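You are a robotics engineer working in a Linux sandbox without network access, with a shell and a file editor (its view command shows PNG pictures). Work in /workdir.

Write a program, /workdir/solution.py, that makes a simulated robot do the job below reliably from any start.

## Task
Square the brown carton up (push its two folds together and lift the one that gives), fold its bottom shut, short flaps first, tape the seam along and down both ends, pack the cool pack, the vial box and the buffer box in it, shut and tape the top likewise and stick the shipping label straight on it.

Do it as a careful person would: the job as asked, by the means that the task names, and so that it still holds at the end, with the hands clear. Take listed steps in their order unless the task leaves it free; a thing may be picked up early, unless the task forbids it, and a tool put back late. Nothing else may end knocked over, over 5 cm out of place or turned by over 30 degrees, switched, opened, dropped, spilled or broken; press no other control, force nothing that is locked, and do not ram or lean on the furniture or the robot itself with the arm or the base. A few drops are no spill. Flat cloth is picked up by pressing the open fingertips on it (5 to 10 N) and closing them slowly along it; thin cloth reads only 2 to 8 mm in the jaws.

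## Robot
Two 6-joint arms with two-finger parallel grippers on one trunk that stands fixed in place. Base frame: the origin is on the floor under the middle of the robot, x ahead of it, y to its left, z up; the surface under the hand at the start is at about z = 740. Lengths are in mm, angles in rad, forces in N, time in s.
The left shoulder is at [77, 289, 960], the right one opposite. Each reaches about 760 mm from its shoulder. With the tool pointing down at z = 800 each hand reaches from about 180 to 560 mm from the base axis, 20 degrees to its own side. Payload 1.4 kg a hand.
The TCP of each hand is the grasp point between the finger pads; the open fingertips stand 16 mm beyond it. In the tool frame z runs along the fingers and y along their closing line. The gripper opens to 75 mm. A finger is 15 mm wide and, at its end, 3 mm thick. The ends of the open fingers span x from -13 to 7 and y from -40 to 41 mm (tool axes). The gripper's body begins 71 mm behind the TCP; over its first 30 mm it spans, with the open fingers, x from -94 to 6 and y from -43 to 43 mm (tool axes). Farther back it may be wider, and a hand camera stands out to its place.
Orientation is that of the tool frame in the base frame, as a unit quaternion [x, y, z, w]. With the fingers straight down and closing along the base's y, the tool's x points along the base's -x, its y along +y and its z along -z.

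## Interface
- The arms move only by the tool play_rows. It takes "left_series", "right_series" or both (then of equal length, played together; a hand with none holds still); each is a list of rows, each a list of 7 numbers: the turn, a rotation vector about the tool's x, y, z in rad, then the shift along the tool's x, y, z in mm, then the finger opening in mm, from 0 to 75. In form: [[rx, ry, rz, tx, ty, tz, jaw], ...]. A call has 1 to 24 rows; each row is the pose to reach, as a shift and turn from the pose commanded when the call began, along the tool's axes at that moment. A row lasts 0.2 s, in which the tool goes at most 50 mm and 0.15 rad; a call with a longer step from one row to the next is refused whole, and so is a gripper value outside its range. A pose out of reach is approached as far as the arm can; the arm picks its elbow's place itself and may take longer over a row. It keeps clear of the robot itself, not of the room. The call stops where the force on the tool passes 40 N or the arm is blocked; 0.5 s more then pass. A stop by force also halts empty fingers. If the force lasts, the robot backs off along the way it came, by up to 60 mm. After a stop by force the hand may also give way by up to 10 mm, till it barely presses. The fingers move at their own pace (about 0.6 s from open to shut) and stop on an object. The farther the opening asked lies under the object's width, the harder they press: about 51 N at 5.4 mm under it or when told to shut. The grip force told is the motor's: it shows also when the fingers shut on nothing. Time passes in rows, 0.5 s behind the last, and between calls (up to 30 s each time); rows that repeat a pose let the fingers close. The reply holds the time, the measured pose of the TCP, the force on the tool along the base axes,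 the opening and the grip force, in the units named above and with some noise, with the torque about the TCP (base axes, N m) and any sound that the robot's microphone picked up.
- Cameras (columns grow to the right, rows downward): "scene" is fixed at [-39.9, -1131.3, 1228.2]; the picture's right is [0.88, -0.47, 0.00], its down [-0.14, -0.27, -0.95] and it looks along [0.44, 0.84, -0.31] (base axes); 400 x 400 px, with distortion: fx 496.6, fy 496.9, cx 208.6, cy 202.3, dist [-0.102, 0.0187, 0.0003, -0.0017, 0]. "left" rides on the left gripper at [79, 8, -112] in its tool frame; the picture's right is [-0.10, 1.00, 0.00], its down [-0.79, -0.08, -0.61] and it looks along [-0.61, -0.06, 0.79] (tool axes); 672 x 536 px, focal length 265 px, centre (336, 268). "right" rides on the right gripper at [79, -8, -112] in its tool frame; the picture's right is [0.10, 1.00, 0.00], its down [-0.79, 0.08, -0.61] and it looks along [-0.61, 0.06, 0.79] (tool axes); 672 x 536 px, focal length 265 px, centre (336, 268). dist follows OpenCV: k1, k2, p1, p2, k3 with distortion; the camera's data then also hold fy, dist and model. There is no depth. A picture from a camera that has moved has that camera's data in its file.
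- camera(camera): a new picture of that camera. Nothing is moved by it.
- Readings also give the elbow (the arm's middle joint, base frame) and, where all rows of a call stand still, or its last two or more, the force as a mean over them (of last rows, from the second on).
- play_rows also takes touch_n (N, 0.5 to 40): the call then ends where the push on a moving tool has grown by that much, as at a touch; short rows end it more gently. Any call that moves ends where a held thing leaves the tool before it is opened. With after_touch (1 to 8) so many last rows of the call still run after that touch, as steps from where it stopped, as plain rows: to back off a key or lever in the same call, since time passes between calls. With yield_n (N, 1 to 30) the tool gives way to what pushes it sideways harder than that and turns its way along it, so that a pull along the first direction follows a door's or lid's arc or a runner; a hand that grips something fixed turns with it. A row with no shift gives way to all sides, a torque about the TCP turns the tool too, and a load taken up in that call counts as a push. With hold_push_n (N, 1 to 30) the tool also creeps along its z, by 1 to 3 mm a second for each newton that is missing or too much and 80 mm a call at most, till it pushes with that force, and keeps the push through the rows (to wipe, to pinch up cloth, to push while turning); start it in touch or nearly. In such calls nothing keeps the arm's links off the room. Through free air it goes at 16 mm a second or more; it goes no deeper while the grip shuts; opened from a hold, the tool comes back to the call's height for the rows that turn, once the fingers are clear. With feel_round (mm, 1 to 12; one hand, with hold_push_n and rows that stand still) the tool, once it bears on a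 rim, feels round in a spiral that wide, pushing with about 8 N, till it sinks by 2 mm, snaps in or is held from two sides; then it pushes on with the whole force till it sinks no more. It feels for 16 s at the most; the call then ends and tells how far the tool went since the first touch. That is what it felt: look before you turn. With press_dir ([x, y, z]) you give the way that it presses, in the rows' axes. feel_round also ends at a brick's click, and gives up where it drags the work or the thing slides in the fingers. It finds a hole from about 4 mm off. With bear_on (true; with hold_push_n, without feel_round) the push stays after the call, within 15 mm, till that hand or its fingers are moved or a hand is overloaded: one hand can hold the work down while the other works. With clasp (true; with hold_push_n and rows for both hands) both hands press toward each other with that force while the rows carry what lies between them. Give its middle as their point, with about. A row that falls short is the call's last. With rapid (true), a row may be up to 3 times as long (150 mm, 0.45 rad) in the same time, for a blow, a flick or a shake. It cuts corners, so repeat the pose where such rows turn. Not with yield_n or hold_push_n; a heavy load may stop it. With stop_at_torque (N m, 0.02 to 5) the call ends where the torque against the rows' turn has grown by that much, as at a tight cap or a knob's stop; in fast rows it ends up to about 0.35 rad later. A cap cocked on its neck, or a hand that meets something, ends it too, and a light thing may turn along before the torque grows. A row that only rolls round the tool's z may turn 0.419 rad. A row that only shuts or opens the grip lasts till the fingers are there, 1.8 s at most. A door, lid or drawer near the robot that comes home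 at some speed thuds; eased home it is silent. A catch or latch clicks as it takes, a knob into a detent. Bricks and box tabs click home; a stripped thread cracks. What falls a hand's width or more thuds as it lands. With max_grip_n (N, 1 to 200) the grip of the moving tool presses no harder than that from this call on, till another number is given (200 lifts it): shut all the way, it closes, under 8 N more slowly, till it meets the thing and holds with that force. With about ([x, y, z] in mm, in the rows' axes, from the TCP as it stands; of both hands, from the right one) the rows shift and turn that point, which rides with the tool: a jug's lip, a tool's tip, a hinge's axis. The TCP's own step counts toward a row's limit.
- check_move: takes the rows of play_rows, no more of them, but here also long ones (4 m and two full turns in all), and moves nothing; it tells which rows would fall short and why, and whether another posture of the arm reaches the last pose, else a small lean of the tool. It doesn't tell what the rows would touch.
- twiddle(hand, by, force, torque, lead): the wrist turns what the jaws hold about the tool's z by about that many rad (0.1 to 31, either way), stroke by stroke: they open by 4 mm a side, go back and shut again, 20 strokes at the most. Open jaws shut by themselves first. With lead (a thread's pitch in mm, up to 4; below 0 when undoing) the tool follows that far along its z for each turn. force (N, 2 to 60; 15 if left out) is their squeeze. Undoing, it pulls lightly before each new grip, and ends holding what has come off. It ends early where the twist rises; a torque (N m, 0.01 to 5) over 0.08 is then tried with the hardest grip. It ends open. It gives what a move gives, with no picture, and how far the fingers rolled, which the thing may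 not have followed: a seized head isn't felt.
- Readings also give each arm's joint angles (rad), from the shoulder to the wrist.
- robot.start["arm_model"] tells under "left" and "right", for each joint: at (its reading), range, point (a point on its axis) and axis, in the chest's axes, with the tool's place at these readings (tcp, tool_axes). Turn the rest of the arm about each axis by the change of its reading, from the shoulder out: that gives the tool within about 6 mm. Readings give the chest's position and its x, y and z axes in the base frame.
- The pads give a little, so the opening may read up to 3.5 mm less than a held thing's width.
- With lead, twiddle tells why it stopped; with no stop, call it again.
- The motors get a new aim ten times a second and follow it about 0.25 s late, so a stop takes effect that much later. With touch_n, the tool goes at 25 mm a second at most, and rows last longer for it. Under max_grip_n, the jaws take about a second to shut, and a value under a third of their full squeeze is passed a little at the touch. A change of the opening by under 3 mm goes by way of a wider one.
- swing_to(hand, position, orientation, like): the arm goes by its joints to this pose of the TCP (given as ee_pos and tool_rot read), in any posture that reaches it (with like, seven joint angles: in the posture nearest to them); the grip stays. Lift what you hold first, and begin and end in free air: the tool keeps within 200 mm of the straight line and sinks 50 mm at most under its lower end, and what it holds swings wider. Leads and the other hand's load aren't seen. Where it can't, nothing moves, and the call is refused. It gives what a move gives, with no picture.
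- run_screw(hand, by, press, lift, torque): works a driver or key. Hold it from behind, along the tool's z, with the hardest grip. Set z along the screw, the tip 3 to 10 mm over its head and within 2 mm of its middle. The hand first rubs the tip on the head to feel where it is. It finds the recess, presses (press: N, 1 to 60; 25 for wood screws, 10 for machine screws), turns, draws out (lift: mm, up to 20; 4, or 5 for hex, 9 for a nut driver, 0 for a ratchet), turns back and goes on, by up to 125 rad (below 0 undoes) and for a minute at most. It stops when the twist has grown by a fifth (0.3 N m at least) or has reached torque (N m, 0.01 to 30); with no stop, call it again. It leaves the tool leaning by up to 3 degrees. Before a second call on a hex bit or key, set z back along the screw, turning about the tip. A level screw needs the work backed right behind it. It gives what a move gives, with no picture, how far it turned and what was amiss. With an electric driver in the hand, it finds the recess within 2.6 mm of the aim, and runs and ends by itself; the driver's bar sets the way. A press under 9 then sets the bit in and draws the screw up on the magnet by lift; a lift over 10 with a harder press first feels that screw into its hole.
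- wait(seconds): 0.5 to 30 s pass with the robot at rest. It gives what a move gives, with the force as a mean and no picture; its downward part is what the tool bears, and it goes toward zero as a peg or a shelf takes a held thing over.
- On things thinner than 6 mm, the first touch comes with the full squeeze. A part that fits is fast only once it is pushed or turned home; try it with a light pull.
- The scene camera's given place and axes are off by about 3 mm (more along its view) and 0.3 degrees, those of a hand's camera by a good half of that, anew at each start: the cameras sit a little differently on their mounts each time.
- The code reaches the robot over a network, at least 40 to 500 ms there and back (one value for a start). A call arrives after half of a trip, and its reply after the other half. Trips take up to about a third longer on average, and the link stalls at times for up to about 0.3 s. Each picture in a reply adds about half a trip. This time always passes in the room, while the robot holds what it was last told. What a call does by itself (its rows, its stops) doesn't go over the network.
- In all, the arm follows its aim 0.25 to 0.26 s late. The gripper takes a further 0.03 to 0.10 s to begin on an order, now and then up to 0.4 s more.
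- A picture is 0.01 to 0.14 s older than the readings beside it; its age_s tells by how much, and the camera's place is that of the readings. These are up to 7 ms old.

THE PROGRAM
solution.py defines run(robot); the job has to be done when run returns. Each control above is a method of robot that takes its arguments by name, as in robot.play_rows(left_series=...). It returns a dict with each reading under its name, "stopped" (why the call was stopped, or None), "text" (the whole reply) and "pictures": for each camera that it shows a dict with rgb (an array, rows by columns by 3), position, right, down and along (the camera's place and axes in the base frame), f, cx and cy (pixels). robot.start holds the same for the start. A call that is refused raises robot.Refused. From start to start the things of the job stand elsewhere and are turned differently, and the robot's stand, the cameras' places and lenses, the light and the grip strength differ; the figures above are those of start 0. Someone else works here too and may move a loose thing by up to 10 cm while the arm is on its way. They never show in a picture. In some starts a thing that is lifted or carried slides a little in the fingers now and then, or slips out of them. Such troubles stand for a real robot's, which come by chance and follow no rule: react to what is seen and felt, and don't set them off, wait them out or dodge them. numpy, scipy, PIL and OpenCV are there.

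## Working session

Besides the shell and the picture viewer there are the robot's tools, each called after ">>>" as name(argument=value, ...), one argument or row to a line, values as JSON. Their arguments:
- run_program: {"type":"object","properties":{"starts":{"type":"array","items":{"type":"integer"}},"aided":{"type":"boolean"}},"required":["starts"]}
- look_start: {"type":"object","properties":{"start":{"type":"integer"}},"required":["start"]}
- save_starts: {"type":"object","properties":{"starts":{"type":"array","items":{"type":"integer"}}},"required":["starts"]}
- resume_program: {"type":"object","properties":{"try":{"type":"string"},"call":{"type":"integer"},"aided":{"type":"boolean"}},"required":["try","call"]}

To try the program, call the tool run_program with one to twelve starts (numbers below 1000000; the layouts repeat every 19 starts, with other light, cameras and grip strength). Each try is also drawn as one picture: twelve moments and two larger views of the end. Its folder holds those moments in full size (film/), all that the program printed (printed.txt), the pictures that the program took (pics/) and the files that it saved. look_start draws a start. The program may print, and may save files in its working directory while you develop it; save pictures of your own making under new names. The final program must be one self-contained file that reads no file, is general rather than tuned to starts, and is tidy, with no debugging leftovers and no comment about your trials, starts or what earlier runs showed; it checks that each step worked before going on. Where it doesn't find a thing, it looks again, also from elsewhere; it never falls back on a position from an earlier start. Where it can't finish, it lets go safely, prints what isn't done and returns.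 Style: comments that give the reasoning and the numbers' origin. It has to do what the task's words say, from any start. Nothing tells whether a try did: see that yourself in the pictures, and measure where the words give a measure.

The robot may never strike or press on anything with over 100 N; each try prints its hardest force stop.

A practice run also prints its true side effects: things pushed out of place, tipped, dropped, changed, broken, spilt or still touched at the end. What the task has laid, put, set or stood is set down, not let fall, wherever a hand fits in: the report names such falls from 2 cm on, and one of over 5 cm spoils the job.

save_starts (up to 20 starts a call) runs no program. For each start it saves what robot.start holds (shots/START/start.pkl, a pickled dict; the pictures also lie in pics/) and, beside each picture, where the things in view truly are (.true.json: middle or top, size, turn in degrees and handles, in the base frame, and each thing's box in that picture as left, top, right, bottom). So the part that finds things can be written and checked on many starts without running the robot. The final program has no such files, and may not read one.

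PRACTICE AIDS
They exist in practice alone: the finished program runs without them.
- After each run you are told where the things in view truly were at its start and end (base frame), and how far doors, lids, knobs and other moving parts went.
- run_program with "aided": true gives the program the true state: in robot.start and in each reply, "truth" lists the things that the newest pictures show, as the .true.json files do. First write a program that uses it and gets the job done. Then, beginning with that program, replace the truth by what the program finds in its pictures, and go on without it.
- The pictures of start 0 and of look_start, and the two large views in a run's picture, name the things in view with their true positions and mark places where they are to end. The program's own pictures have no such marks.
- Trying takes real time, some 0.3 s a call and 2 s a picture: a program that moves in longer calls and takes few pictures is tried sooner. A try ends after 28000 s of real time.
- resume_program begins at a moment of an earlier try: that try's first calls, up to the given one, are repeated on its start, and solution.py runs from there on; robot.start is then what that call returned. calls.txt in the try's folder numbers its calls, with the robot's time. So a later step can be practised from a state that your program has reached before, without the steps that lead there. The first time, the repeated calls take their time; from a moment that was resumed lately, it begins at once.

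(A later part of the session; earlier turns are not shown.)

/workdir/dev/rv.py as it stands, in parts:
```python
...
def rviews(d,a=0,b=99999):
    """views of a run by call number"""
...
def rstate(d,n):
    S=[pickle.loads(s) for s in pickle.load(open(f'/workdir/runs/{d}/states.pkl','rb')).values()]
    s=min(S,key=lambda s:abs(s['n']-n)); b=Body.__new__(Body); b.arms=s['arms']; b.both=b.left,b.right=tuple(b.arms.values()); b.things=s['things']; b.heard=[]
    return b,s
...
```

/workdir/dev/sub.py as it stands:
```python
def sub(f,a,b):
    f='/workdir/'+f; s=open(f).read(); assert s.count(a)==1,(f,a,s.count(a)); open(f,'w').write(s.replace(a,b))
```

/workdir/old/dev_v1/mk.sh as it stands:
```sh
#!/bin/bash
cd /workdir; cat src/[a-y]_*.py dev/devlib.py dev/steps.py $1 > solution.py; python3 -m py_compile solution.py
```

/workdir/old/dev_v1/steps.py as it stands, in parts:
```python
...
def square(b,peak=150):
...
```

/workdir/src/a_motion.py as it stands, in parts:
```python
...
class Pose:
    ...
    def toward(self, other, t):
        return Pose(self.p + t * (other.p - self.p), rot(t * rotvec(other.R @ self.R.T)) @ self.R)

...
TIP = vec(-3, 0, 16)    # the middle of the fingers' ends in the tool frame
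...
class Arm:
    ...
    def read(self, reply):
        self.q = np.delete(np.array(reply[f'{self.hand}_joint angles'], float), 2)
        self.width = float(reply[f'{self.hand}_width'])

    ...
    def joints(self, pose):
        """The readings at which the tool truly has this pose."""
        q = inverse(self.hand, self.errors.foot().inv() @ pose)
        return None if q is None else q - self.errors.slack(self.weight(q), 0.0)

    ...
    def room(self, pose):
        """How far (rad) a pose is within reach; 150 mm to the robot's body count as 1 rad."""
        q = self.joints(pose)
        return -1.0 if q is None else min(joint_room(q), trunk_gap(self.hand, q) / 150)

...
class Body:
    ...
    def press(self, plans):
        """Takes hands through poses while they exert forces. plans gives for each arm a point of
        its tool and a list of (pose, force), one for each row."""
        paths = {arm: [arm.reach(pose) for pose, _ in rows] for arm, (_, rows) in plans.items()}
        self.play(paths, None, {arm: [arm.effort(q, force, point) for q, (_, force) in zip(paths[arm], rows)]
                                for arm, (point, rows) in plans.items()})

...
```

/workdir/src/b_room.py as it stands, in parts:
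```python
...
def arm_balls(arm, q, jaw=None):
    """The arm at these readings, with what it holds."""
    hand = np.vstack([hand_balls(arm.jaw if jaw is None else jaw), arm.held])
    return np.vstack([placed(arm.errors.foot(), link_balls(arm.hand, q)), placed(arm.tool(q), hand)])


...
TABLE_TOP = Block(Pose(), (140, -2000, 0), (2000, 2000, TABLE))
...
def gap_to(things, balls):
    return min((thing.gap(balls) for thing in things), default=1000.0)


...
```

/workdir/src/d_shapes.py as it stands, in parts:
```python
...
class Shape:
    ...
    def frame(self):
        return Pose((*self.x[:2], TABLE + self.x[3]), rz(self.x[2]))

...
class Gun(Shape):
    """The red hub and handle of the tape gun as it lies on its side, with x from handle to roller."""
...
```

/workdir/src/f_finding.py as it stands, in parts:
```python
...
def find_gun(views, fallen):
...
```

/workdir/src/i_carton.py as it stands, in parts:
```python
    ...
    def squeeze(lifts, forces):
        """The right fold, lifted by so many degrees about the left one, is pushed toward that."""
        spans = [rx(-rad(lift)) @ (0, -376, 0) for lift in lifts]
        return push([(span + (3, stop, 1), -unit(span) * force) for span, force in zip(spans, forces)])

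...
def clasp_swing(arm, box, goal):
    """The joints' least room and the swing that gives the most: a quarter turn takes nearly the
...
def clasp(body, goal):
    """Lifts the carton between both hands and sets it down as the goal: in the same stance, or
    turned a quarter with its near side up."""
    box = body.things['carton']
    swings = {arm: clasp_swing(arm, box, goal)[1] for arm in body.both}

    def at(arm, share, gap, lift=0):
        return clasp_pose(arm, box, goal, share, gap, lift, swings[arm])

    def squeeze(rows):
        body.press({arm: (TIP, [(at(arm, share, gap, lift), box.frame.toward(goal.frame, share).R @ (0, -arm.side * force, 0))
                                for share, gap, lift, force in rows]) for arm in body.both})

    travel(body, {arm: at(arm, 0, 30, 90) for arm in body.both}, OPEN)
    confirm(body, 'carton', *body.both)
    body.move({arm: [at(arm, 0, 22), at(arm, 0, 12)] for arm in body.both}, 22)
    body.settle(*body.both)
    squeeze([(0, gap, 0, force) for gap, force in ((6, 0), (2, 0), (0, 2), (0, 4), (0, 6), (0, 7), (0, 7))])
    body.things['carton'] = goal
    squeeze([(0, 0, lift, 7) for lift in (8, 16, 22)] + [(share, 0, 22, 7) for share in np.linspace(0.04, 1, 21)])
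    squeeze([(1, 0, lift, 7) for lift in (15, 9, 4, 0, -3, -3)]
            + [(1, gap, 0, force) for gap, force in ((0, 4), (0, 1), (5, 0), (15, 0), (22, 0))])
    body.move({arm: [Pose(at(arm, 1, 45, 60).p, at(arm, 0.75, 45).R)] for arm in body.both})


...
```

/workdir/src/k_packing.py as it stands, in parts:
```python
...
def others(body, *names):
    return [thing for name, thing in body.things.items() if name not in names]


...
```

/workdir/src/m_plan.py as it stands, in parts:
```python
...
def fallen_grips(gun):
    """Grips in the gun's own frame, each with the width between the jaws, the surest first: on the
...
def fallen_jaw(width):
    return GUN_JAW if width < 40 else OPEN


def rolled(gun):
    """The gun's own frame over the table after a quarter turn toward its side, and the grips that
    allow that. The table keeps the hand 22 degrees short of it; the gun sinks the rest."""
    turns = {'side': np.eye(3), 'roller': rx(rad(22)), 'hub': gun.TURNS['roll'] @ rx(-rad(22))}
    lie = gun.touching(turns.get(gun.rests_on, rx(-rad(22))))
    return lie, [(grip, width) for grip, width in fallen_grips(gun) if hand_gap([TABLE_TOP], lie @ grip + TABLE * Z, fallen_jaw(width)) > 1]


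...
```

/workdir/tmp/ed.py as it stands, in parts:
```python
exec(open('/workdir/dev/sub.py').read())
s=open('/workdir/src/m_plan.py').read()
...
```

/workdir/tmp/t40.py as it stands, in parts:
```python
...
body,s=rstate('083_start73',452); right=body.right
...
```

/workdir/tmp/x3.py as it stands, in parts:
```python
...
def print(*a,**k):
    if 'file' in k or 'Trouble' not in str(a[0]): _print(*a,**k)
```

```bash
cd /workdir && grep -n "clasp(" src/*.py && cat src/z_job.py && sed -n 1,60p src/d_shapes.py
```

```text
src/i_carton.py:175:def clasp(body, goal):
src/z_job.py:64:        clasp(body, goal)


# ------------------------------------------------------------------- the job

def survey(body, plan, again):
    """Looks the table over with both hands, learns the arms' errors from that, and finds the things."""
    body.things = dict(UNSEEN)
    rest(body, body.left)
    views = []
    for arm in (body.right, body.left):
        for pose in survey_poses(body, arm):
            travel(body, {arm: pose}, OPEN)
            views.append(snap_view(body, arm))
        rest(body, arm)
    pairs = match_spots(views)
    if calibrate(body, views, pairs) < 0.2:
        raise Failed('the pictures do not agree')
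    for arm in body.both:
        balance(arm, views)
    found = {name: find(name, views) for name in ('carton', Gun.name, 'label', *ITEMS)}
    calibrate(body, views, pairs, [thing for name, thing in found.items() if thing and name not in ITEMS], (3, 2, 1.5, 1, 1, 1))
    for name, thing in found.items():
        if thing is None:
            found[name] = search(body, name, vec(430, 0, TABLE), body.both, fallen=False)
        elif name in ITEMS:
            fit(thing, nearest(views, thing.frame.p, 5), (5, 4, 3))
    ground = Ground(views, found.values())
    body.things = dict(found, leaflet=find_leaflet(views, pairs) or UNSEEN['leaflet'])
    return Plan(body, ground)


def square_up(body, plan, again):
    if isinstance(body.things['carton'], Flat):
        if again:
            review(body)
            if isinstance(body.things[Gun.name], FallenGun):
                recover_gun(body, plan)
        make_room(body, plan)
        F = body.things['carton'].frame
        stop = push_folds_together(body, F)
        body.things['carton'] = Box(F, 'lying')
        raise_walls(body, F, 1, stop, 15)
    # A small skew goes when the carton is clasped and its flaps are shut; a greater one is bent out.
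    for _ in range(3):
        box = body.things['carton']
        box, _ = measure(body, *[box.skewed(rad(skew)) for skew in (0, -25, 25, -55, -85)])
        if abs(box.x[4]) < rad(10):
            return
        if box.x[4] < -rad(78):
            body.things['carton'] = Flat(box.skewed(0).frame)
            raise Failed('the carton has fallen flat again')
        bend_again(body, box)
    raise Failed('the carton does not stay square')


def tip_till(body, plan, stance, look_again):
    for _ in range(7):
        box = body.things['carton']
        if box.stance == stance:
            return
        goal = Box(plan.places[NEXT_STANCE[box.stance]], NEXT_STANCE[box.stance], box.x[5:] * (box.stance == 'lying'))
        if min(clasp_swing(arm, box, goal)[0] for arm in body.both) < 0.08:
            goal = box.moved(plan.places[box.stance])       # first to where the wrists can make the turn
        clasp(body, goal)
        look_again(body, goal, box)
    raise Failed('the carton cannot be tipped')


def seal_bottom(body, plan, again):
    if again:
        measure(body, body.things['carton'])
        recover_gun(body, plan)
    tip_till(body, plan, 'stilts', measure)
    station_gun(body, plan)
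    seal(body, plan.places['stilts'].p, packed=False)


def turn_over(body, plan, again):
    measure_taped(body, body.things['carton'])
    tip_till(body, plan, 'upright', measure_taped)
    align(body, plan.places['upright'].p)


def pack_items(body, plan, again):
    for name in list(BERTHS)[len(plan.packed):]:
        measure(body, body.things['carton'])
        pack(body, plan, name, again)
        plan.packed.append(name)
        again = False


def seal_top(body, plan, again):
    if again:
        recover_gun(body, plan)
    station_gun(body, plan)
    seal(body, plan.places['upright'].p, packed=True)


def label_carton(body, plan, again):
    frame = stuck_label(body)
    if frame is None:
        if not body.right.pinching:
            align(body, plan.places['upright'].p)
            peel(body)
        stick(body)
        frame = stuck_label(body)
    if frame:
        smooth(body, frame)
        frame = stuck_label(body)
    if frame is None or abs(wrap(frame.yaw - body.things['carton'].frame.yaw, np.pi / 2)) > rad(8):
        raise Failed('the label does not lie straight on the lid')


def return_gun(body, plan, again):
    if body.right.pinching:
        unpeel(body)
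    if again:
        recover_gun(body, plan)
    for _ in range(3):
        gun = refind(body, Gun.name, look_round(body, body.things[Gun.name].frame.p, 300, [body.right]), [body.right])
        if max(gun.frame.gap(plan.home or gun.frame) / vec(20, rad(10))) < 1:
            return
        if body.right.room(gun.frame @ CARRY) < 0.05:
            station_gun(body, plan)
        take_gun(body, CARRY)
        put(body, body.right, plan.home, GUN_JAW)
    raise Failed('the tape gun is not back in its place')


STEPS = [('squaring the carton up', square_up), ('shutting and taping its bottom', seal_bottom),
         ('turning it over', turn_over), ('packing the three items', pack_items),
         ('shutting and taping its top', seal_top), ('sticking the label on', label_carton)]


def attempt(body, step, plan):
    """Tries a step, getting the hands clear after each failure. Things may slip or be moved
    several times within one step. Returns whether it worked, and its result."""
    for troubles in range(8):
        try:
            return True, step(body, plan, troubles > 0)
        except (Failed, body.robot.Refused) as why:
            print('Trouble:', why)
        get_clear(body)
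    return False, None


def get_clear(body):
    for _ in range(3):
        try:
            return let_go(body)
        except (Failed, body.robot.Refused) as why:
            print('Trouble in getting clear:', why)


def run(robot):
    body = Body(robot)
    left_over = [name for name, _ in STEPS]
    surveyed, plan = attempt(body, survey, None)
    if surveyed:
        for name, step in STEPS:
            if not attempt(body, step, plan)[0]:
                break
            left_over.remove(name)
        if not attempt(body, return_gun, plan)[0]:
            left_over.append('putting the tape gun back')
    get_clear(body)
    print('Not done: ' + '; '.join(left_over) if left_over else 'The carton is packed, taped and labelled.')


# -------------------------------------------------------------------- shapes

class Shape:
    """Convex solids of one colour whose place follows from the parameters x: x, y, yaw, the
    height over the nominal one, and any more that a kind of shape adds."""
    colour = 'card'
    enough = 0.6    # the share of its outline that has to be found
    blocks = None, []       # the bounds, and the parameters for which they were worked out

    def __init__(self, frame, *more):
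        self.x = np.r_[frame.p[:2], frame.yaw, 0.0, more]
        self.spread = np.r_[30, 30, 0.3, 0.3, [0.3] * len(more)]
        self.support = 0.0      # the share of its outline that the last fit found in the pictures

    @property
    def frame(self):
        return Pose((*self.x[:2], TABLE + self.x[3]), rz(self.x[2]))

    def parts(self):
        raise NotImplementedError

    def solids(self):
        frame = self.frame
        return [frame @ part for part in self.parts()]

    def slopes(self):
        """The derivatives of the solids' corners by each parameter."""
        here, other, slopes = np.vstack(self.solids()), copy.copy(self), []
        for step in np.eye(len(self.x)) / 1000:
            other.x = self.x + step
            slopes.append(1000 * (np.vstack(other.solids()) - here))
        return np.array(slopes)

    def bounds(self):
        """The room that it takes up, as the arguments of Blocks in its own frame."""
        points = np.vstack(self.parts())
        return [(points.min(axis=0), points.max(axis=0))]

    def gaps(self, balls):
        if not np.array_equal(self.x, self.blocks[0]):
            self.blocks = self.x.copy(), [Block(self.frame, *bound) for bound in self.bounds()]
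        return np.min([block.gaps(balls) for block in self.blocks[1]], axis=0)

    def gap(self, balls):
        return self.gaps(balls).min()

    def balls(self):
        return np.vstack([Block(Pose(), *bound).balls() for bound in self.bounds()])

    def moved(self, frame):
        other = copy.copy(self)
        other.x = np.r_[frame.p[:2], frame.yaw, frame.p[2] - TABLE, self.x[4:]]
        return other


# The carton: 220 x 150 x 101 mm inside, of 3.5 mm board. Its long flaps hinge 50.7 mm from the
# middle plane and its short ones 47 mm, so that they lie under the long ones; all are 76 mm long.
LONG, SHORT, BOARD, FLAP = 110.0, 75.0, 3.5, 75.8
```

```bash
cd /workdir && cat tmp/x3.py && cat dev/mk.sh && sed -n 300,354p src/i_carton.py
```

```text
import random
D.cap=1500
def true_angle(body):
    snap_view(body,body.left); T=D.truth
    l,r=(vec(*T[f'brown carton {k} wall']['centre']) for k in('left','right')); f=[vec(*T[f'brown carton {k} bottom flap']['centre']) for k in('left','right')]
    d=(f[0]+f[1]-l-r)/2; fresh=[D.fresh[f'brown carton {k}']==D.n for k in('left wall','right wall','left bottom flap','right bottom flap')]
    return round(deg(np.arctan2(d[0],d[2])),1),((l+r)/2).round(),all(fresh)
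def clasp_test(body,plan,F):
    box=body.things['carton']; goal=Box(plan.places['lying shut'],'lying shut'); home=box.moved(plan.places['stilts'])
    swings = {arm: clasp_swing(arm, box, goal)[1] for arm in body.both}
    def at(arm, share, gap, lift=0): return clasp_pose(arm, box, goal, share, gap, lift, swings[arm])
    def squeeze(rows):
        body.press({arm: (TIP, [(at(arm, share, gap, lift), box.frame.toward(goal.frame, share).R @ (0, -arm.side * force, 0))
                                for share, gap, lift, force in rows]) for arm in body.both})
    travel(body, {arm: at(arm, 0, 30, 90) for arm in body.both}, OPEN)
    body.move({arm: [at(arm, 0, 22), at(arm, 0, 12)] for arm in body.both}, 22)
    body.settle(*body.both)
    squeeze([(0, gap, 0, force*F/7) for gap, force in ((6, 0), (2, 0), (0, 2), (0, 4), (0, 6), (0, 7), (0, 7))])
    squeeze([(0, 0, lift, F) for lift in (8, 16, 22)] + [(share, 0, 22, F) for share in np.linspace(0.04, 1, 21)])
    a=true_angle(body); note('CLASP',F,*a)
    if abs(a[0]-90)>25 and a[2]:
        squeeze([(1, 0, lift, F) for lift in (15, 9, 4, 0, -3, -3)]); note('CLASP down',*true_angle(body))
        squeeze([(1, gap, 0, force) for gap, force in ((0, 4), (0, 1), (5, 0), (15, 0), (22, 0))]); note('CLASP free',*true_angle(body))
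        body.things['carton']=goal; body.move({arm: [Pose(at(arm, 1, 45, 60).p, at(arm, 0.75, 45).R)] for arm in body.both})
        measure_taped(body,goal,box); return False
    box=home
    squeeze([(share, 0, 24, F) for share in np.linspace(0.96, 0, 18)]+[(0, 0, lift, F) for lift in (15, 9, 4, 0, -3, -3)]+[(0, gap, 0, force) for gap, force in ((0, 3), (0, 1), (5, 0), (15, 0), (22, 0))])
    body.move({arm: [at(arm, 0, 30, 90)] for arm in body.both})
    body.things['carton']=fit_box(home,[snap_view(body,a) for a in body.both]); note('back',off(body.things['carton'])[:90]); return body.things['carton'].support>0.6
def clasp_tests(body,plan,again):
    if again: return
    measure_taped(body, body.things['carton'])
    for F in (7,7,7,10,7,5,4,3):
        if not clasp_test(body,plan,F): break
def drop_test(body,plan,again):
    if again:
        recover_gun(body,plan); station_gun(body,plan); note('RECOVERED'); return
    right=body.right; rng=D.rng; box=body.things['carton']; lid=Box(plan.places['stilts'],'stilts').lid
    rest(body,body.left); station_gun(body,plan); take_gun(body,GRIP); aside=TABLE+143-lid.p[2]
    at=lambda y,z: right.carrying(gun_frame(lid,y,z))
    way=[right.eased(right.meant+40*Z),at(-260,aside),at(-190,-10),at(-160,60)]
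    k=rng.choice((0,0,0,1,2)); body.move({right:way[:k+1]+[way[k].toward(way[k+1],rng.uniform(0.3,1))]},25)
    note('DROP',right.pose.p,k); body.fingers(right,32,3); body.fingers(right,0,3); raise Failed('dropped')
D.rng=random.Random(os.getpid())
STEPS[2:]=[('clasps',clasp_tests)]+[('drop%d'%i,drop_test) for i in range(10)]
def attempt(body, step, plan):
    def traced_step(*a):
        try: return step(*a)
        except (Failed,body.robot.Refused) as e:
            note('FAILED',e,' < '.join(f'{f.name}:{f.lineno}' for f in traceback.extract_tb(e.__traceback__)[::-1] if f.name not in('g','traced_step')))
            if 'cannot be picked' in str(e) or 'gun is not to be seen' in str(e):
                D.bad=getattr(D,'bad',0)+1
                if D.bad>1: raise SystemExit
            raise
    D.step=step.__name__; D.bad=0; note('STEP',D.step); keep()
    r=_attempt(body,traced_step,plan)
    if D.step=='survey' and r[0]: D.plan=r[1]
    dump(); return r
_print=print
def print(*a,**k):
    if 'file' in k or 'Trouble' not in str(a[0]): _print(*a,**k)
#!/bin/bash
cd /workdir; cat src/*.py dev/harness.py $1 > solution.py; python3 -m py_compile solution.py
    return pointing(B, (2, 8 + along, up), rz(rad(22)) @ rx(rad(45)) @ axes(-Z, Y), BAR_POINT)


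def fold_long_flaps(body, hold_short):
    """Shuts both long flaps and leaves the left hand lying on them. With hold_short the right hand
    first keeps the short flaps down till the near long flap is over them."""
    B, (left, right) = hinge_frame(body.things['carton']), body.both
    extra = {arm: np.zeros(3) for arm in body.both}

    def touch(*arms):
        body.press({arm: (FLAP_POINT[arm.hand], [(flap_pose(arm, B, 0, off), flap_force(arm, B, 0) * share * (share, 1, 1))
                                                 for off, share in ((8, 0), (3, 0.1), (0, 0.4), (0, 0.7), (0, 1))]) for arm in arms})

    def bend(angles, *arms):
        body.follow({arm: (FLAP_POINT[arm.hand], [(flap_pose(arm, B, angle), flap_force(arm, B, angle)) for angle in angles])
                     for arm in arms}, extra)

    def beside(arm):
        return arm.eased(flap_pose(arm, B, 0, 30) + (0, 100 * arm.side, 15))

    def above(arm):
        return [arm.eased(flap_pose(arm, B, 0, 28)), flap_pose(arm, B, 0, 14)]

    if hold_short:
        travel(body, {left: beside(left), right: right.eased(bar_pose(B, 85, -170))}, 0)
        confirm(body, 'carton', left, right)
        body.move({left: above(left), right: [right.eased(bar_pose(B, 75, -30)), bar_pose(B, 45)]}, 20)
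        body.settle(left, right)
        body.press({right: (BAR_POINT, [(bar_pose(B, up), -np.interp(up, (-18, 25), (9, 0)) * Z) for up in np.linspace(40, -18, 10)])})
        touch(left)
        bend(np.linspace(2, 44, 13), left)
        body.move({right: [bar_pose(B, 0), bar_pose(B, 12, -5), bar_pose(B, 16, -110),
                           right.eased(bar_pose(B, 30, -190)), right.eased(bar_pose(B, 85, -200))]}, 15)
        travel(body, {right: beside(right)})
        body.move({right: above(right)}, 20)
        body.settle(right)
        touch(right)
        bend(np.linspace(2, 44, 10), right)
    else:
        travel(body, {arm: beside(arm) for arm in body.both}, 0)
        confirm(body, 'carton', left, right)
        body.move({arm: above(arm) for arm in body.both}, 20)
        body.settle(left, right)
        touch(left, right)
        bend(np.r_[np.linspace(2, 20, 6), np.linspace(24, 44, 6)], left, right)
    bend(np.linspace(48, 76, 9), left, right)
    angles = np.r_[np.linspace(78, 90, 6), 90, 90]
    body.press({left: (FLAP_POINT['left'], [(flap_pose(left, B, angle), flap_force(left, B, angle)) for angle in angles]),
                right: (FLAP_POINT['right'], [(flap_pose(right, B, min(angle, 82)), -4 * Z) for angle in angles])})
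    body.press({right: (TIP, [(flap_pose(right, B, 82, off), -force * Z) for off, force in ((0, 2), (5, 0), (15, 0), (30, 0))])})
    body.things['carton'].x[5:] = SHUT
    body.move({right: [right.eased(right.meant + (0, -160, 40))]})
    box, _ = measure(body, body.things['carton'])
    if box.x[7:].min() < rad(55):
        raise Failed('a long flap has slipped from under the hand')
```

```bash
cd /workdir && cp -r src bak/src_084 && python3 - <<'E'
exec(open('dev/sub.py').read())
sub('src/i_carton.py',"""    swings = {arm: clasp_swing(arm, box, goal)[1] for arm in body.both}

    def at(arm, share, gap, lift=0):""","""    swings = {arm: clasp_swing(arm, box, goal)[1] for arm in body.both}
    # N: an open tube is soon squeezed out of square. With its bottom taped it is stiff, but one end is
    # the heavier, and a light squeeze would let it swing round between the fingertips.
    full = 7 if box.stance == 'lying' else 10

    def at(arm, share, gap, lift=0):""")
sub('src/i_carton.py',"""        body.press({arm: (TIP, [(at(arm, share, gap, lift), box.frame.toward(goal.frame, share).R @ (0, -arm.side * force, 0))
                                for share, gap, lift, force in rows]) for arm in body.both})""","""        body.press({arm: (TIP, [(at(arm, share, gap, lift), box.frame.toward(goal.frame, share).R @ (0, -arm.side * part * full, 0))
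                                for share, gap, lift, part in rows]) for arm in body.both})""")
sub('src/i_carton.py',"""    squeeze([(0, gap, 0, force) for gap, force in ((6, 0), (2, 0), (0, 2), (0, 4), (0, 6), (0, 7), (0, 7))])
    body.things['carton'] = goal
    squeeze([(0, 0, lift, 7) for lift in (8, 16, 22)] + [(share, 0, 22, 7) for share in np.linspace(0.04, 1, 21)])
    squeeze([(1, 0, lift, 7) for lift in (15, 9, 4, 0, -3, -3)]
            + [(1, gap, 0, force) for gap, force in ((0, 4), (0, 1), (5, 0), (15, 0), (22, 0))])""","""    squeeze([(0, gap, 0, part) for gap, part in ((6, 0), (2, 0), (0, 0.3), (0, 0.6), (0, 0.85), (0, 1), (0, 1))])
    body.things['carton'] = goal
    squeeze([(0, 0, lift, 1) for lift in (8, 16, 22)] + [(share, 0, 22, 1) for share in np.linspace(0.04, 1, 21)])
    squeeze([(1, 0, lift, 1) for lift in (15, 9, 4, 0, -3, -3)]
            + [(1, gap, 0, part) for gap, part in ((0, 0.55), (0, 0.13), (5, 0), (15, 0), (22, 0))])""")
E
cat dev/rv.py; cat tmp/t40.py; time python3 tmp/t33.py 083_start72:298 082_start44:289 084_start70:392 084_start63:467 084_start72:637 083_start67:378
```

```text
exec(open('/workdir/dev/data.py').read())
def rviews(d,a=0,b=99999):
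    """views of a run by call number"""
    S=pickle.load(open(f'/workdir/runs/{d}/views.pkl','rb'))
    files=[f for f in sorted(glob.glob(f'/workdir/runs/{d}/pics/*.png'),key=lambda f:int(os.path.basename(f).split('_')[0])) if '/000_' not in f]
    files=files[len(files)-len(S):] if len(files)>=len(S) else None
    out={}
    for s,f in zip(S,files):
        if a<=s['n']<=b:
            assert s['hand'] in f
            arm=Arm.__new__(Arm); arm.hand=s['hand']; arm.side=SIDE[arm.hand]; arm.errors=ArmErrors(arm.hand); arm.errors.x=s['x']; arm.white=s['white']
            v=View.__new__(View); v.arm=arm; v.rgb=np.array(Image.open(f).convert('RGB')); v.f=s['f']; v.q=s['q']; v.lean=s['lean']; v.weight=s['weight']; v.tones={}
            v.hidden=cv2.imdecode(s['hidden'],0)>0; v.update(); v.truth=s['truth']; v.things=pickle.loads(s['things']); v.n=s['n']; out[s['n']]=v
    return out
def true_box(T,stance):
    l,r=(vec(*T[f'brown carton {k} wall']['centre']) for k in('left','right')); d=l-r
    yaw=wrap(np.arctan2(d[1],d[0])-np.pi/2,np.pi); m=(l+r)/2
    return Box(Pose((*m[:2],TABLE),rz(yaw)),stance)
def rstate(d,n):
    S=[pickle.loads(s) for s in pickle.load(open(f'/workdir/runs/{d}/states.pkl','rb')).values()]
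    s=min(S,key=lambda s:abs(s['n']-n)); b=Body.__new__(Body); b.arms=s['arms']; b.both=b.left,b.right=tuple(b.arms.values()); b.things=s['things']; b.heard=[]
    return b,s
def synth(b,arm,pose):
    v=View.__new__(View); v.arm=arm; v.f=265.; v.q=arm.joints(pose); v.lean=np.zeros(6); v.weight=arm.weight(v.q); v.update(); arm.width=75; v.hidden=v.robot_mask(b); return v
def info(v,shape):
    solids=shape.solids(); blend,pixels,normals=outline(v,solids); count=len(shape.x)
    if not len(pixels): return np.zeros((count,count)),0
    points=blend@np.vstack(solids); local=(points-v.pose.p)@v.pose.R
    bp=np.c_[normals,-(normals*local[:,:2]).sum(axis=1)/local[:,2]]@v.pose.R.T*v.f/local[:,2:]
    S=np.c_[(bp*(blend@shape.slopes())).sum(axis=2).T,np.cross(bp,points-v.pose.p)/1000,-bp]
    B=S.T@S*0.1
    sh=np.linalg.solve(B[count:,count:]+np.diag([1/36]*3+[1/4]*3),B[count:,:count]).T
    return B[:count,:count]-sh@B[count:,:count],len(pixels)
exec(open('/workdir/dev/rv.py').read())
body,s=rstate('083_start73',452); right=body.right
body.things={'leaflet':body.things['leaflet']}
rng=np.random.default_rng(0)
for st in ('roll','side','hub','roller','both'):
    g0=FallenGun(Pose(),st); poses=[Pose((rng.uniform(270,600),rng.uniform(-640,-200),TABLE),rz(rng.uniform(0,6.28))) for _ in range(150)]
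    G=fallen_grips(g0)
    print(st,len(G),sum(w>50 for _,w in G),len(rolled(g0)[1]),sum(w>50 for _,w in rolled(g0)[1]),np.mean([any(free_for_gun(body,P@g0.level@g,jaw=fallen_jaw(w)) for g,w in G) for P in poses]))
083_start72:298 ('hub', array([ 273., -293.,  740.]), np.float64(90.0))
  roll False 8.9s
  shift False
082_start44:289 ('hub', array([ 375., -527.,  740.]), np.float64(70.0))
  roll False 5.8s
  shift False
084_start70:392 ('Gun', array([ 571., -349.,  740.]), np.float64(124.0))
  free [False, False]
  roll False 1.1s
  shift False
084_start63:467 ('Gun', array([ 451., -371.,  740.]), np.float64(84.0))
  free [np.False_, np.False_]
  roll False 1.1s
  shift False
084_start72:637 ('Gun', array([ 463., -345.,  740.]), np.float64(110.0))
  free [np.False_, np.False_]
  roll False 1.0s
  shift False
083_start67:378 ('Gun', array([ 618., -328.,  740.]), np.float64(101.0))
  free [False, False]
  roll False 1.0s
  shift False
real	0m29.329s
user	0m28.606s
sys	0m0.538s
```

```bash
cd /workdir && cat > tmp/t41.py <<'E'
exec(open('/workdir/dev/rv.py').read())
for a in sys.argv[1:]:
    d,n=a.split(':'); vs=list(rviews(d,int(n)-3,int(n)).values()); gun=find_gun(vs,True)
    b,s=rstate(d,int(n)); b.things[Gun.name]=gun
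    lie,rolling=rolled(gun); G=fallen_grips(gun)
    print(a,gun.rests_on,gun.x.round(2),len(G),len(rolling))
    right=b.right
    for grip,w in G:
        P=gun.frame@gun.lie@grip
        print('  ',grip.p.round(),P.R[:,2].round(2),P.R[:,0].round(1),w,'room %.2f %.2f'%(right.room(P),right.room(P+25*Z)),'gap %.0f'%gap_to([TABLE_TOP, *others(b, Gun.name)], arm_balls(right, right.joints(P), fallen_jaw(w))[4:]), any(np.allclose(grip.p,r.p) and np.allclose(grip.R,r.R) for r,_ in rolling))
E
python3 tmp/t41.py 083_start72:298 082_start44:289; grep -n "GUN_JAW\s*=\|^GRIP\|^CARRY\|GUN_JAW, " src/*.py | head; sed -n 1,40p src/j_tape.py
```

```text
083_start72:298 hub [ 273.1 -293.2    1.6   -0.3   -0.    -0. ] 70 70
   [-64. -18.  29.] [ 0.  0. -1.] [0. 1. 0.] 22.0 room 0.08 0.08 gap -24 True
   [-64. -18.  29.] [ 0.   0.2 -1. ] [0.  1.  0.2] 22.0 room 0.08 0.08 gap -38 True
   [-64. -18.  29.] [ 0.   0.4 -0.9] [0.  0.9 0.4] 22.0 room 0.07 0.07 gap -49 True
   [-64. -18.  29.] [ 0.  -0.2 -1. ] [ 0.   1.  -0.2] 22.0 room 0.09 0.09 gap -8 True
   [-64. -18.  29.] [-0.  -0.4 -0.9] [ 0.   0.9 -0.4] 22.0 room 0.09 0.09 gap 2 True
   [-64. -18.  29.] [ 0.   0.2 -1. ] [-0.  -1.  -0.2] 22.0 room 0.09 0.09 gap -7 True
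   [-64. -18.  29.] [ 0.   0.4 -0.9] [-0.  -0.9 -0.4] 22.0 room -0.05 -0.05 gap 2 True
   [-84. -18.  29.] [ 0.  0. -1.] [0. 1. 0.] 22.0 room 0.08 0.08 gap -24 True
   [-84. -18.  29.] [ 0.   0.2 -1. ] [0.  1.  0.2] 22.0 room 0.07 0.08 gap -38 True
   [-84. -18.  29.] [ 0.   0.4 -0.9] [0.  0.9 0.4] 22.0 room 0.07 0.07 gap -49 True
   [-84. -18.  29.] [ 0.  -0.2 -1. ] [ 0.   1.  -0.2] 22.0 room 0.08 0.09 gap -8 True
   [-84. -18.  29.] [-0.  -0.4 -0.9] [ 0.   0.9 -0.4] 22.0 room 0.09 0.09 gap 2 True
   [-84. -18.  29.] [ 0.  0. -1.] [-0. -1. -0.] 22.0 room 0.09 0.09 gap -24 True
   [-84. -18.  29.] [ 0.   0.2 -1. ] [-0.  -1.  -0.2] 22.0 room 0.07 0.07 gap -7 True
   [-84. -18.  29.] [ 0.   0.4 -0.9] [-0.  -0.9 -0.4] 22.0 room -0.14 -0.14 gap 2 True
   [-102.  -18.   29.] [ 0.  0. -1.] [0. 1. 0.] 22.0 room 0.08 0.08 gap -24 True
   [-102.  -18.   29.] [ 0.   0.2 -1. ] [0.  1.  0.2] 22.0 room 0.07 0.07 gap -38 True
   [-102.  -18.   29.] [ 0.   0.4 -0.9] [0.  0.9 0.4] 22.0 room 0.07 0.07 gap -49 True
   [-102.  -18.   29.] [ 0.  -0.2 -1. ] [ 0.   1.  -0.2] 22.0 room 0.08 0.08 gap -8 True
   [-102.  -18.   29.] [-0.  -0.4 -0.9] [ 0.   0.9 -0.4] 22.0 room 0.09 0.09 gap 2 True
   [-102.  -18.   29.] [ 0.  0. -1.] [-0. -1. -0.] 22.0 room 0.09 0.09 gap -24 True
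   [-102.  -18.   29.] [ 0.   0.2 -1. ] [-0.  -1.  -0.2] 22.0 room -0.02 -0.02 gap -7 True
   [-102.  -18.   29.] [ 0.   0.4 -0.9] [-0.  -0.9 -0.4] 22.0 room -0.21 -0.21 gap 2 True
   [-102.  -18.   29.] [ 0.  -0.2 -1. ] [-0.  -1.   0.2] 22.0 room 0.09 0.09 gap -38 True
   [-64. -18.  29.] [ 0.3 -0.  -0.9] [0. 1. 0.] 27.0 room -0.04 -0.04 gap -25 True
   [-64. -18.  29.] [ 0.3  0.2 -0.9] [-0.1  1.   0.2] 27.0 room -0.04 -0.04 gap -38 True
   [-64. -18.  29.] [ 0.3  0.4 -0.8] [-0.1  0.9  0.4] 27.0 room -0.04 -0.03 gap -49 True
   [-64. -18.  29.] [ 0.3 -0.2 -0.9] [ 0.1  1.  -0.2] 27.0 room -0.03 -0.03 gap -10 True
   [-64. -18.  29.] [ 0.3 -0.4 -0.8] [ 0.2  0.9 -0.4] 27.0 room -0.06 -0.05 gap -12 True
   [-64. -18.  29.] [ 0.3  0.2 -0.9] [ 0.1 -1.  -0.2] 27.0 room -0.07 -0.06 gap -15 True
   [-64. -18.  29.] [ 0.3  0.4 -0.8] [ 0.1 -0.9 -0.4] 27.0 room -0.23 -0.23 gap -26 True
   [-64. -18.  29.] [-0.3  0.  -0.9] [0. 1. 0.] 27.0 room 0.26 0.26 gap -25 True
   [-64. -18.  29.] [-0.3  0.2 -0.9] [0.1 1.  0.2] 27.0 room 0.25 0.25 gap -38 True
   [-64. -18.  29.] [-0.3  0.4 -0.8] [0.2 0.9 0.4] 27.0 room 0.21 0.21 gap -49 True
   [-64. -18.  29.] [-0.3 -0.2 -0.9] [-0.1  1.  -0.2] 27.0 room 0.25 0.26 gap -15 True
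   [-64. -18.  29.] [-0.3 -0.4 -0.8] [-0.1  0.9 -0.4] 27.0 room 0.25 0.25 gap -25 True
   [-64. -18.  29.] [-0.3  0.4 -0.8] [-0.2 -0.9 -0.4] 27.0 room 0.08 0.08 gap -12 True
   [-84. -18.  29.] [ 0.3 -0.  -0.9] [0. 1. 0.] 27.0 room -0.04 -0.04 gap -25 True
   [-84. -18.  29.] [ 0.3  0.2 -0.9] [-0.1  1.   0.2] 27.0 room -0.04 -0.04 gap -38 True
   [-84. -18.  29.] [ 0.3  0.4 -0.8] [-0.1  0.9  0.4] 27.0 room -0.04 -0.04 gap -49 True
   [-84. -18.  29.] [ 0.3 -0.2 -0.9] [ 0.1  1.  -0.2] 27.0 room -0.03 -0.03 gap -10 True
   [-84. -18.  29.] [ 0.3 -0.4 -0.8] [ 0.2  0.9 -0.4] 27.0 room -0.05 -0.04 gap -12 True
   [-84. -18.  29.] [ 0.3 -0.  -0.9] [-0. -1. -0.] 27.0 room -0.03 -0.02 gap -25 True
   [-84. -18.  29.] [ 0.3  0.2 -0.9] [ 0.1 -1.  -0.2] 27.0 room -0.07 -0.07 gap -15 True
   [-84. -18.  29.] [ 0.3  0.4 -0.8] [ 0.1 -0.9 -0.4] 27.0 room -0.35 -0.34 gap -26 True
   [-84. -18.  29.] [ 0.3 -0.2 -0.9] [-0.1 -1.   0.2] 27.0 room 0.02 0.02 gap -38 True
   [-84. -18.  29.] [-0.3  0.  -0.9] [0. 1. 0.] 27.0 room 0.25 0.26 gap -25 True
   [-84. -18.  29.] [-0.3  0.2 -0.9] [0.1 1.  0.2] 27.0 room 0.25 0.25 gap -38 True
   [-84. -18.  29.] [-0.3  0.4 -0.8] [0.2 0.9 0.4] 27.0 room 0.22 0.23 gap -49 True
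   [-84. -18.  29.] [-0.3 -0.2 -0.9] [-0.1  1.  -0.2] 27.0 room 0.25 0.26 gap -15 True
   [-84. -18.  29.] [-0.3 -0.4 -0.8] [-0.1  0.9 -0.4] 27.0 room 0.25 0.25 gap -25 True
   [-84. -18.  29.] [-0.3  0.2 -0.9] [-0.1 -1.  -0.2] 27.0 room 0.16 0.16 gap -9 True
   [-84. -18.  29.] [-0.3  0.4 -0.8] [-0.2 -0.9 -0.4] 27.0 room 0.02 0.02 gap -12 True
   [-102.  -18.   29.] [ 0.3 -0.  -0.9] [0. 1. 0.] 27.0 room -0.04 -0.04 gap -25 True
   [-102.  -18.   29.] [ 0.3  0.2 -0.9] [-0.1  1.   0.2] 27.0 room -0.05 -0.04 gap -38 True
   [-102.  -18.   29.] [ 0.3  0.4 -0.8] [-0.1  0.9  0.4] 27.0 room -0.04 -0.04 gap -49 True
   [-102.  -18.   29.] [ 0.3 -0.2 -0.9] [ 0.1  1.  -0.2] 27.0 room -0.03 -0.03 gap -10 True
   [-102.  -18.   29.] [ 0.3 -0.4 -0.8] [ 0.2  0.9 -0.4] 27.0 room -0.02 -0.01 gap -12 True
   [-102.  -18.   29.] [ 0.3 -0.  -0.9] [-0. -1. -0.] 27.0 room -0.03 -0.03 gap -25 True
   [-102.  -18.   29.] [ 0.3  0.2 -0.9] [ 0.1 -1.  -0.2] 27.0 room -0.16 -0.16 gap -15 True
   [-102.  -18.   29.] [ 0.3  0.4 -0.8] [ 0.1 -0.9 -0.4] 27.0 room -0.44 -0.44 gap -26 True
   [-102.  -18.   29.] [ 0.3 -0.2 -0.9] [-0.1 -1.   0.2] 27.0 room 0.01 0.02 gap -38 True
   [-102.  -18.   29.] [-0.3  0.  -0.9] [0. 1. 0.] 27.0 room 0.25 0.26 gap -25 True
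   [-102.  -18.   29.] [-0.3  0.2 -0.9] [0.1 1.  0.2] 27.0 room 0.25 0.25 gap -38 True
   [-102.  -18.   29.] [-0.3  0.4 -0.8] [0.2 0.9 0.4] 27.0 room 0.23 0.23 gap -49 True
   [-102.  -18.   29.] [-0.3 -0.2 -0.9] [-0.1  1.  -0.2] 27.0 room 0.25 0.26 gap -15 True
   [-102.  -18.   29.] [-0.3 -0.4 -0.8] [-0.1  0.9 -0.4] 27.0 room 0.24 0.25 gap -25 True
   [-102.  -18.   29.] [-0.3  0.  -0.9] [-0. -1. -0.] 27.0 room 0.22 0.22 gap -25 True
   [-102.  -18.   29.] [-0.3  0.2 -0.9] [-0.1 -1.  -0.2] 27.0 room 0.10 0.10 gap -10 True
   [-102.  -18.   29.] [-0.3  0.4 -0.8] [-0.2 -0.9 -0.4] 27.0 room -0.04 -0.04 gap -12 True
082_start44:289 hub [ 375.1 -527.5    1.2   -0.    -0.    -0. ] 70 70
   [-64. -18.  29.] [ 0.  0. -1.] [0.3 0.9 0. ] 22.0 room 0.73 0.65 gap -22 True
   [-64. -18.  29.] [ 0.1  0.2 -1. ] [0.3 0.9 0.2] 22.0 room 0.56 0.49 gap -36 True
   [-64. -18.  29.] [ 0.1  0.4 -0.9] [0.3 0.9 0.4] 22.0 room 0.34 0.28 gap -48 True
   [-64. -18.  29.] [-0.1 -0.2 -1. ] [ 0.3  0.9 -0.2] 22.0 room 0.87 0.79 gap -6 True
   [-64. -18.  29.] [-0.1 -0.4 -0.9] [ 0.3  0.9 -0.4] 22.0 room 0.84 0.84 gap 4 True
   [-64. -18.  29.] [ 0.1  0.2 -1. ] [-0.3 -0.9 -0.2] 22.0 room 0.11 0.11 gap -6 True
   [-64. -18.  29.] [ 0.1  0.4 -0.9] [-0.3 -0.9 -0.4] 22.0 room -0.01 -0.01 gap 4 True
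   [-84. -18.  29.] [ 0.  0. -1.] [0.3 0.9 0. ] 22.0 room 0.70 0.62 gap -22 True
   [-84. -18.  29.] [ 0.1  0.2 -1. ] [0.3 0.9 0.2] 22.0 room 0.51 0.44 gap -36 True
   [-84. -18.  29.] [ 0.1  0.4 -0.9] [0.3 0.9 0.4] 22.0 room 0.27 0.21 gap -48 True
   [-84. -18.  29.] [-0.1 -0.2 -1. ] [ 0.3  0.9 -0.2] 22.0 room 0.86 0.78 gap -6 True
   [-84. -18.  29.] [-0.1 -0.4 -0.9] [ 0.3  0.9 -0.4] 22.0 room 0.90 0.89 gap 4 True
   [-84. -18.  29.] [ 0.  0. -1.] [-0.3 -0.9 -0. ] 22.0 room 0.15 0.15 gap -22 True
   [-84. -18.  29.] [ 0.1  0.2 -1. ] [-0.3 -0.9 -0.2] 22.0 room 0.06 0.06 gap -6 True
   [-84. -18.  29.] [ 0.1  0.4 -0.9] [-0.3 -0.9 -0.4] 22.0 room -0.06 -0.05 gap 4 True
   [-102.  -18.   29.] [ 0.  0. -1.] [0.3 0.9 0. ] 22.0 room 0.66 0.59 gap -22 True
   [-102.  -18.   29.] [ 0.1  0.2 -1. ] [0.3 0.9 0.2] 22.0 room 0.46 0.40 gap -36 True
   [-102.  -18.   29.] [ 0.1  0.4 -0.9] [0.3 0.9 0.4] 22.0 room 0.20 0.14 gap -48 True
   [-102.  -18.   29.] [-0.1 -0.2 -1. ] [ 0.3  0.9 -0.2] 22.0 room 0.84 0.77 gap -6 True
   [-102.  -18.   29.] [-0.1 -0.4 -0.9] [ 0.3  0.9 -0.4] 22.0 room 0.94 0.93 gap 4 True
   [-102.  -18.   29.] [ 0.  0. -1.] [-0.3 -0.9 -0. ] 22.0 room 0.11 0.11 gap -22 True
   [-102.  -18.   29.] [ 0.1  0.2 -1. ] [-0.3 -0.9 -0.2] 22.0 room 0.02 0.02 gap -6 True
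   [-102.  -18.   29.] [ 0.1  0.4 -0.9] [-0.3 -0.9 -0.4] 22.0 room -0.09 -0.09 gap 4 True
   [-102.  -18.   29.] [-0.1 -0.2 -1. ] [-0.3 -0.9  0.2] 22.0 room 0.18 0.18 gap -36 True
   [-64. -18.  29.] [ 0.3 -0.1 -0.9] [0.3 0.9 0. ] 27.0 room 0.91 0.91 gap -24 True
   [-64. -18.  29.] [ 0.4  0.1 -0.9] [0.3 0.9 0.2] 27.0 room 0.96 0.96 gap -37 True
   [-64. -18.  29.] [ 0.4  0.3 -0.8] [0.2 0.9 0.4] 27.0 room 0.77 0.70 gap -48 True
   [-64. -18.  29.] [ 0.2 -0.3 -0.9] [ 0.4  0.9 -0.2] 27.0 room 0.89 0.89 gap -9 True
   [-64. -18.  29.] [ 0.1 -0.5 -0.8] [ 0.4  0.8 -0.4] 27.0 room 0.83 0.85 gap -10 True
   [-64. -18.  29.] [ 0.4  0.1 -0.9] [-0.3 -0.9 -0.2] 27.0 room 0.04 0.04 gap -13 True
   [-64. -18.  29.] [ 0.4  0.3 -0.8] [-0.2 -0.9 -0.4] 27.0 room -0.12 -0.12 gap -24 True
   [-64. -18.  29.] [-0.3  0.1 -0.9] [0.3 0.9 0. ] 27.0 room 0.18 0.11 gap -24 True
   [-64. -18.  29.] [-0.2  0.3 -0.9] [0.4 0.9 0.2] 27.0 room 0.01 -0.05 gap -37 True
   [-64. -18.  29.] [-0.1  0.5 -0.8] [0.4 0.8 0.4] 27.0 room -0.24 -0.29 gap -48 True
   [-64. -18.  29.] [-0.4 -0.1 -0.9] [ 0.3  0.9 -0.2] 27.0 room 0.31 0.24 gap -13 True
   [-64. -18.  29.] [-0.4 -0.3 -0.8] [ 0.2  0.9 -0.4] 27.0 room 0.44 0.37 gap -23 True
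   [-64. -18.  29.] [-0.1  0.5 -0.8] [-0.4 -0.8 -0.4] 27.0 room -0.04 -0.10 gap -11 True
   [-84. -18.  29.] [ 0.3 -0.1 -0.9] [0.3 0.9 0. ] 27.0 room 0.98 0.98 gap -24 True
   [-84. -18.  29.] [ 0.4  0.1 -0.9] [0.3 0.9 0.2] 27.0 room 0.98 0.91 gap -37 True
   [-84. -18.  29.] [ 0.4  0.3 -0.8] [0.2 0.9 0.4] 27.0 room 0.70 0.64 gap -48 True
   [-84. -18.  29.] [ 0.2 -0.3 -0.9] [ 0.4  0.9 -0.2] 27.0 room 0.94 0.94 gap -9 True
   [-84. -18.  29.] [ 0.1 -0.5 -0.8] [ 0.4  0.8 -0.4] 27.0 room 0.87 0.89 gap -10 True
   [-84. -18.  29.] [ 0.3 -0.1 -0.9] [-0.3 -0.9 -0. ] 27.0 room 0.11 0.11 gap -24 True
   [-84. -18.  29.] [ 0.4  0.1 -0.9] [-0.3 -0.9 -0.2] 27.0 room -0.01 -0.01 gap -13 True
   [-84. -18.  29.] [ 0.4  0.3 -0.8] [-0.2 -0.9 -0.4] 27.0 room -0.17 -0.17 gap -24 True
   [-84. -18.  29.] [ 0.2 -0.3 -0.9] [-0.4 -0.9  0.2] 27.0 room 0.20 0.20 gap -37 True
   [-84. -18.  29.] [-0.3  0.1 -0.9] [0.3 0.9 0. ] 27.0 room 0.13 0.07 gap -24 True
   [-84. -18.  29.] [-0.2  0.3 -0.9] [0.4 0.9 0.2] 27.0 room -0.07 -0.13 gap -37 True
src/j_tape.py:7:CARRY, GRIP = Pose((-76, -18, 28), DOWN), Pose((-38, -18, 28), axes(-Z, X))
src/j_tape.py:8:GUN_JAW = 60.0


# -------------------------------------------------------------------- taping

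# Grips on the gun's handle. The wrist reaches the one for taping only once the gun lies turned
# to the left, so the other one carries it to such a station and home again.
CARRY, GRIP = Pose((-76, -18, 28), DOWN), Pose((-38, -18, 28), axes(-Z, X))
GUN_JAW = 60.0
ROLLER_RADIUS = 11.5
WALL = -(LONG + BOARD + ROLLER_RADIUS)      # the roller's middle while it touches the right end wall


def gun_frame(lid, y, z):
    """The gun upright in the seam's plane, leaning 5 degrees to the right, with its roller at y, z of the lid."""
    turn = rx(rad(5)) @ np.column_stack([-Z, -Y, -X])
    return lid @ Pose(vec(0, y, z) - turn @ Gun.ROLLER, turn)


def take_gun(body, *grips):
    """By the first of these grips that is in reach."""
    for _ in range(4):
        gun = body.things[Gun.name]
        grip = max(grips, key=lambda grip: min(body.right.room(gun.frame @ grip), 0.05))
        if isinstance(gun, Gun) and pick(body, Gun.name, body.right, grip, GUN_JAW):
            return
    raise Failed('the tape gun cannot be taken')


def gauge_gun(body):
    """Measures by its hub how far the gun has slid in the fingers."""
    right, level = body.right, Pose((0, 0, TABLE))
    view, gun = snap_view(body, right), Gun(level)
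    view.pose = level @ right.grasp.inv() @ right.errors.mount()
    gun.spread[:4] = 12, 1, 0.01, 8
    if fit(gun, [view], (60, 40, 24, 16, 10, 6, 4)).support > 0.4:
        right.hold(right.thing, right.grasp @ level.inv() @ gun.frame)
    check_hold(right)


def hold_down(body):Traceback (most recent call last):
  File "/workdir/tmp/t41.py", line 10, in <module>
    print('  ',grip.p.round(),P.R[:,2].round(2),P.R[:,0].round(1),w,'room %.2f %.2f'%(right.room(P),right.room(P+25*Z)),'gap %.0f'%gap_to([TABLE_TOP, *others(b, Gun.name)], arm_balls(right, right.joints(P), fallen_jaw(w))[4:]), any(np.allclose(grip.p,r.p) and np.allclose(grip.R,r.R) for r,_ in rolling))
                                                                                                                                                                             ~~~~~~~~~^^^^^^^^^^^^^^^^^^^^^^^^^^^^^^^^^^^^^^^
  File "<string>", line 531, in arm_balls
  File "<string>", line 520, in link_balls
  File "<string>", line 145, in chain
TypeError: 'NoneType' object is not subscriptable
```

```bash
cd /workdir && sed -i 's/    b.things\[Gun.name\]=g$/    b.things[Gun.name]=g; print("  held",b.right.thing, b.left.thing); b.right.thing=None/' tmp/t33.py && time python3 tmp/t33.py 083_start72:298 082_start44:289 084_start70:392 084_start63:467 084_start72:637 083_start67:378; sed -n 1,75p src/b_room.py
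```

```text
083_start72:298 ('hub', array([ 273., -293.,  740.]), np.float64(90.0))
  held <sol.FallenGun object at 0x7fea7bd8dfd0> None
  roll False 7.4s
  shift False
082_start44:289 ('hub', array([ 375., -527.,  740.]), np.float64(70.0))
  held <sol.FallenGun object at 0x7fea7bd8ee70> None
  roll False 5.1s
  shift False
084_start70:392 ('Gun', array([ 571., -349.,  740.]), np.float64(124.0))
  held None None
  free [False, False]
  roll False 1.0s
  shift False
084_start63:467 ('Gun', array([ 451., -371.,  740.]), np.float64(84.0))
  held None None
  free [np.False_, np.False_]
  roll False 1.2s
  shift False
084_start72:637 ('Gun', array([ 463., -345.,  740.]), np.float64(110.0))
  held None None
  free [np.False_, np.False_]
  roll False 1.0s
  shift False
083_start67:378 ('Gun', array([ 618., -328.,  740.]), np.float64(101.0))
  held None None
  free [False, False]
  roll False 1.0s
  shift False


# ----------------------------------------------------------------- clearance

def finger_corners(jaw, side):
    """A finger is a pyramid: 16 x 3 mm at its end, 96 x 33 mm at its root, 82 mm farther back."""
    return np.array([(x, side * (jaw / 2 + y), z) for z, back, thick in ((16, -10, 3), (-66, -90, 33))
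                     for x in (back, 6) for y in (0, thick)], float)


def corners(low, high):
    return np.array(list(itertools.product(*zip(low, high))), float)


def balls_along(a, b, radius):
    count = int(np.linalg.norm(b - a) / 30) + 2
    return np.append(a, radius) + np.arange(count)[:, None] * np.append(b - a, 0) / (count - 1)


@functools.lru_cache(maxsize=100)
def hand_balls(jaw):
    """Balls (x, y, z, radius) in the tool frame that cover fingers, rails, housing and camera."""
    ends = np.vstack([finger_corners(jaw, side).reshape(2, 4, 3).transpose(1, 0, 2) for side in (-1, 1)])
    rails = [balls_along(vec(x, -40, -78), vec(x, 40, -78), 12) for x in (-80, -42, -4)]
    return np.vstack([balls_along(tip, root, 1) for tip, root in ends] + rails + [
        balls_along(vec(-44, 0, -110), vec(-44, 0, -175), 35), balls_along(vec(0, 0, -135), vec(55, 0, -135), 13),
        [(84, 0, -122, 31)]])


def placed(pose, balls):
    return np.hstack([pose @ balls[:, :3], balls[:, 3:]])


def link_balls(hand, q):
    """Balls that cover the upper arm, the forearm, the wrist and the motor that stands out of it."""
    (shoulder, elbow, pitch, wrist), _ = chain(hand, q)
    plane = rz(-SIDE[hand] * q[0])
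    knee = pitch - 245 * (plane @ ry(q[1] + q[2]))[:, 2]
    motor = wrist - 60 * (plane @ ry(q[1:4].sum()))[:, 0]
    return np.vstack([balls_along(shoulder, elbow, 42), balls_along(elbow, knee, 45), balls_along(knee, pitch, 36),
                      balls_along(pitch, wrist, 40), [(*motor, 36)]])


def arm_balls(arm, q, jaw=None):
    """The arm at these readings, with what it holds."""
    hand = np.vstack([hand_balls(arm.jaw if jaw is None else jaw), arm.held])
    return np.vstack([placed(arm.errors.foot(), link_balls(arm.hand, q)), placed(arm.tool(q), hand)])


def ball_gap(a, b):
    return (cdist(a[:, :3], b[:, :3]) - a[:, 3:] - b[:, 3]).min()


class Block:
    """An obstacle between two corners given in its own frame, widened in x and y by a rounded rim."""

    def __init__(self, frame, low, high, rim=0.0):
        self.frame, self.low, self.high, self.rim = frame, vec(*low), vec(*high), rim

    def gaps(self, balls):
        def joined(a, b):       # the signed distance from a corner, given those from its two faces
            return np.hypot(np.maximum(a, 0), np.maximum(b, 0)) + np.minimum(np.maximum(a, b), 0)
        points = (balls[:, :3] - self.frame.p) @ self.frame.R
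        x, y, z = np.maximum(self.low - points, points - self.high).T
        return joined(joined(x, y) - self.rim, z) - balls[:, 3]

    def gap(self, balls):
        return self.gaps(balls).min()

    def balls(self):
        """Points along its lower and upper edges."""
        ring = np.array([self.low, (self.high[0], *self.low[1:]), (*self.high[:2], self.low[2]), (self.low[0], self.high[1], self.low[2])])
        points = []
        for k, (a, b) in enumerate(zip(ring, np.roll(ring, -1, axis=0))):
            out = rz(k * np.pi / 2) @ -Y * self.rim
real	0m26.875s
user	0m26.503s
sys	0m0.517s
```

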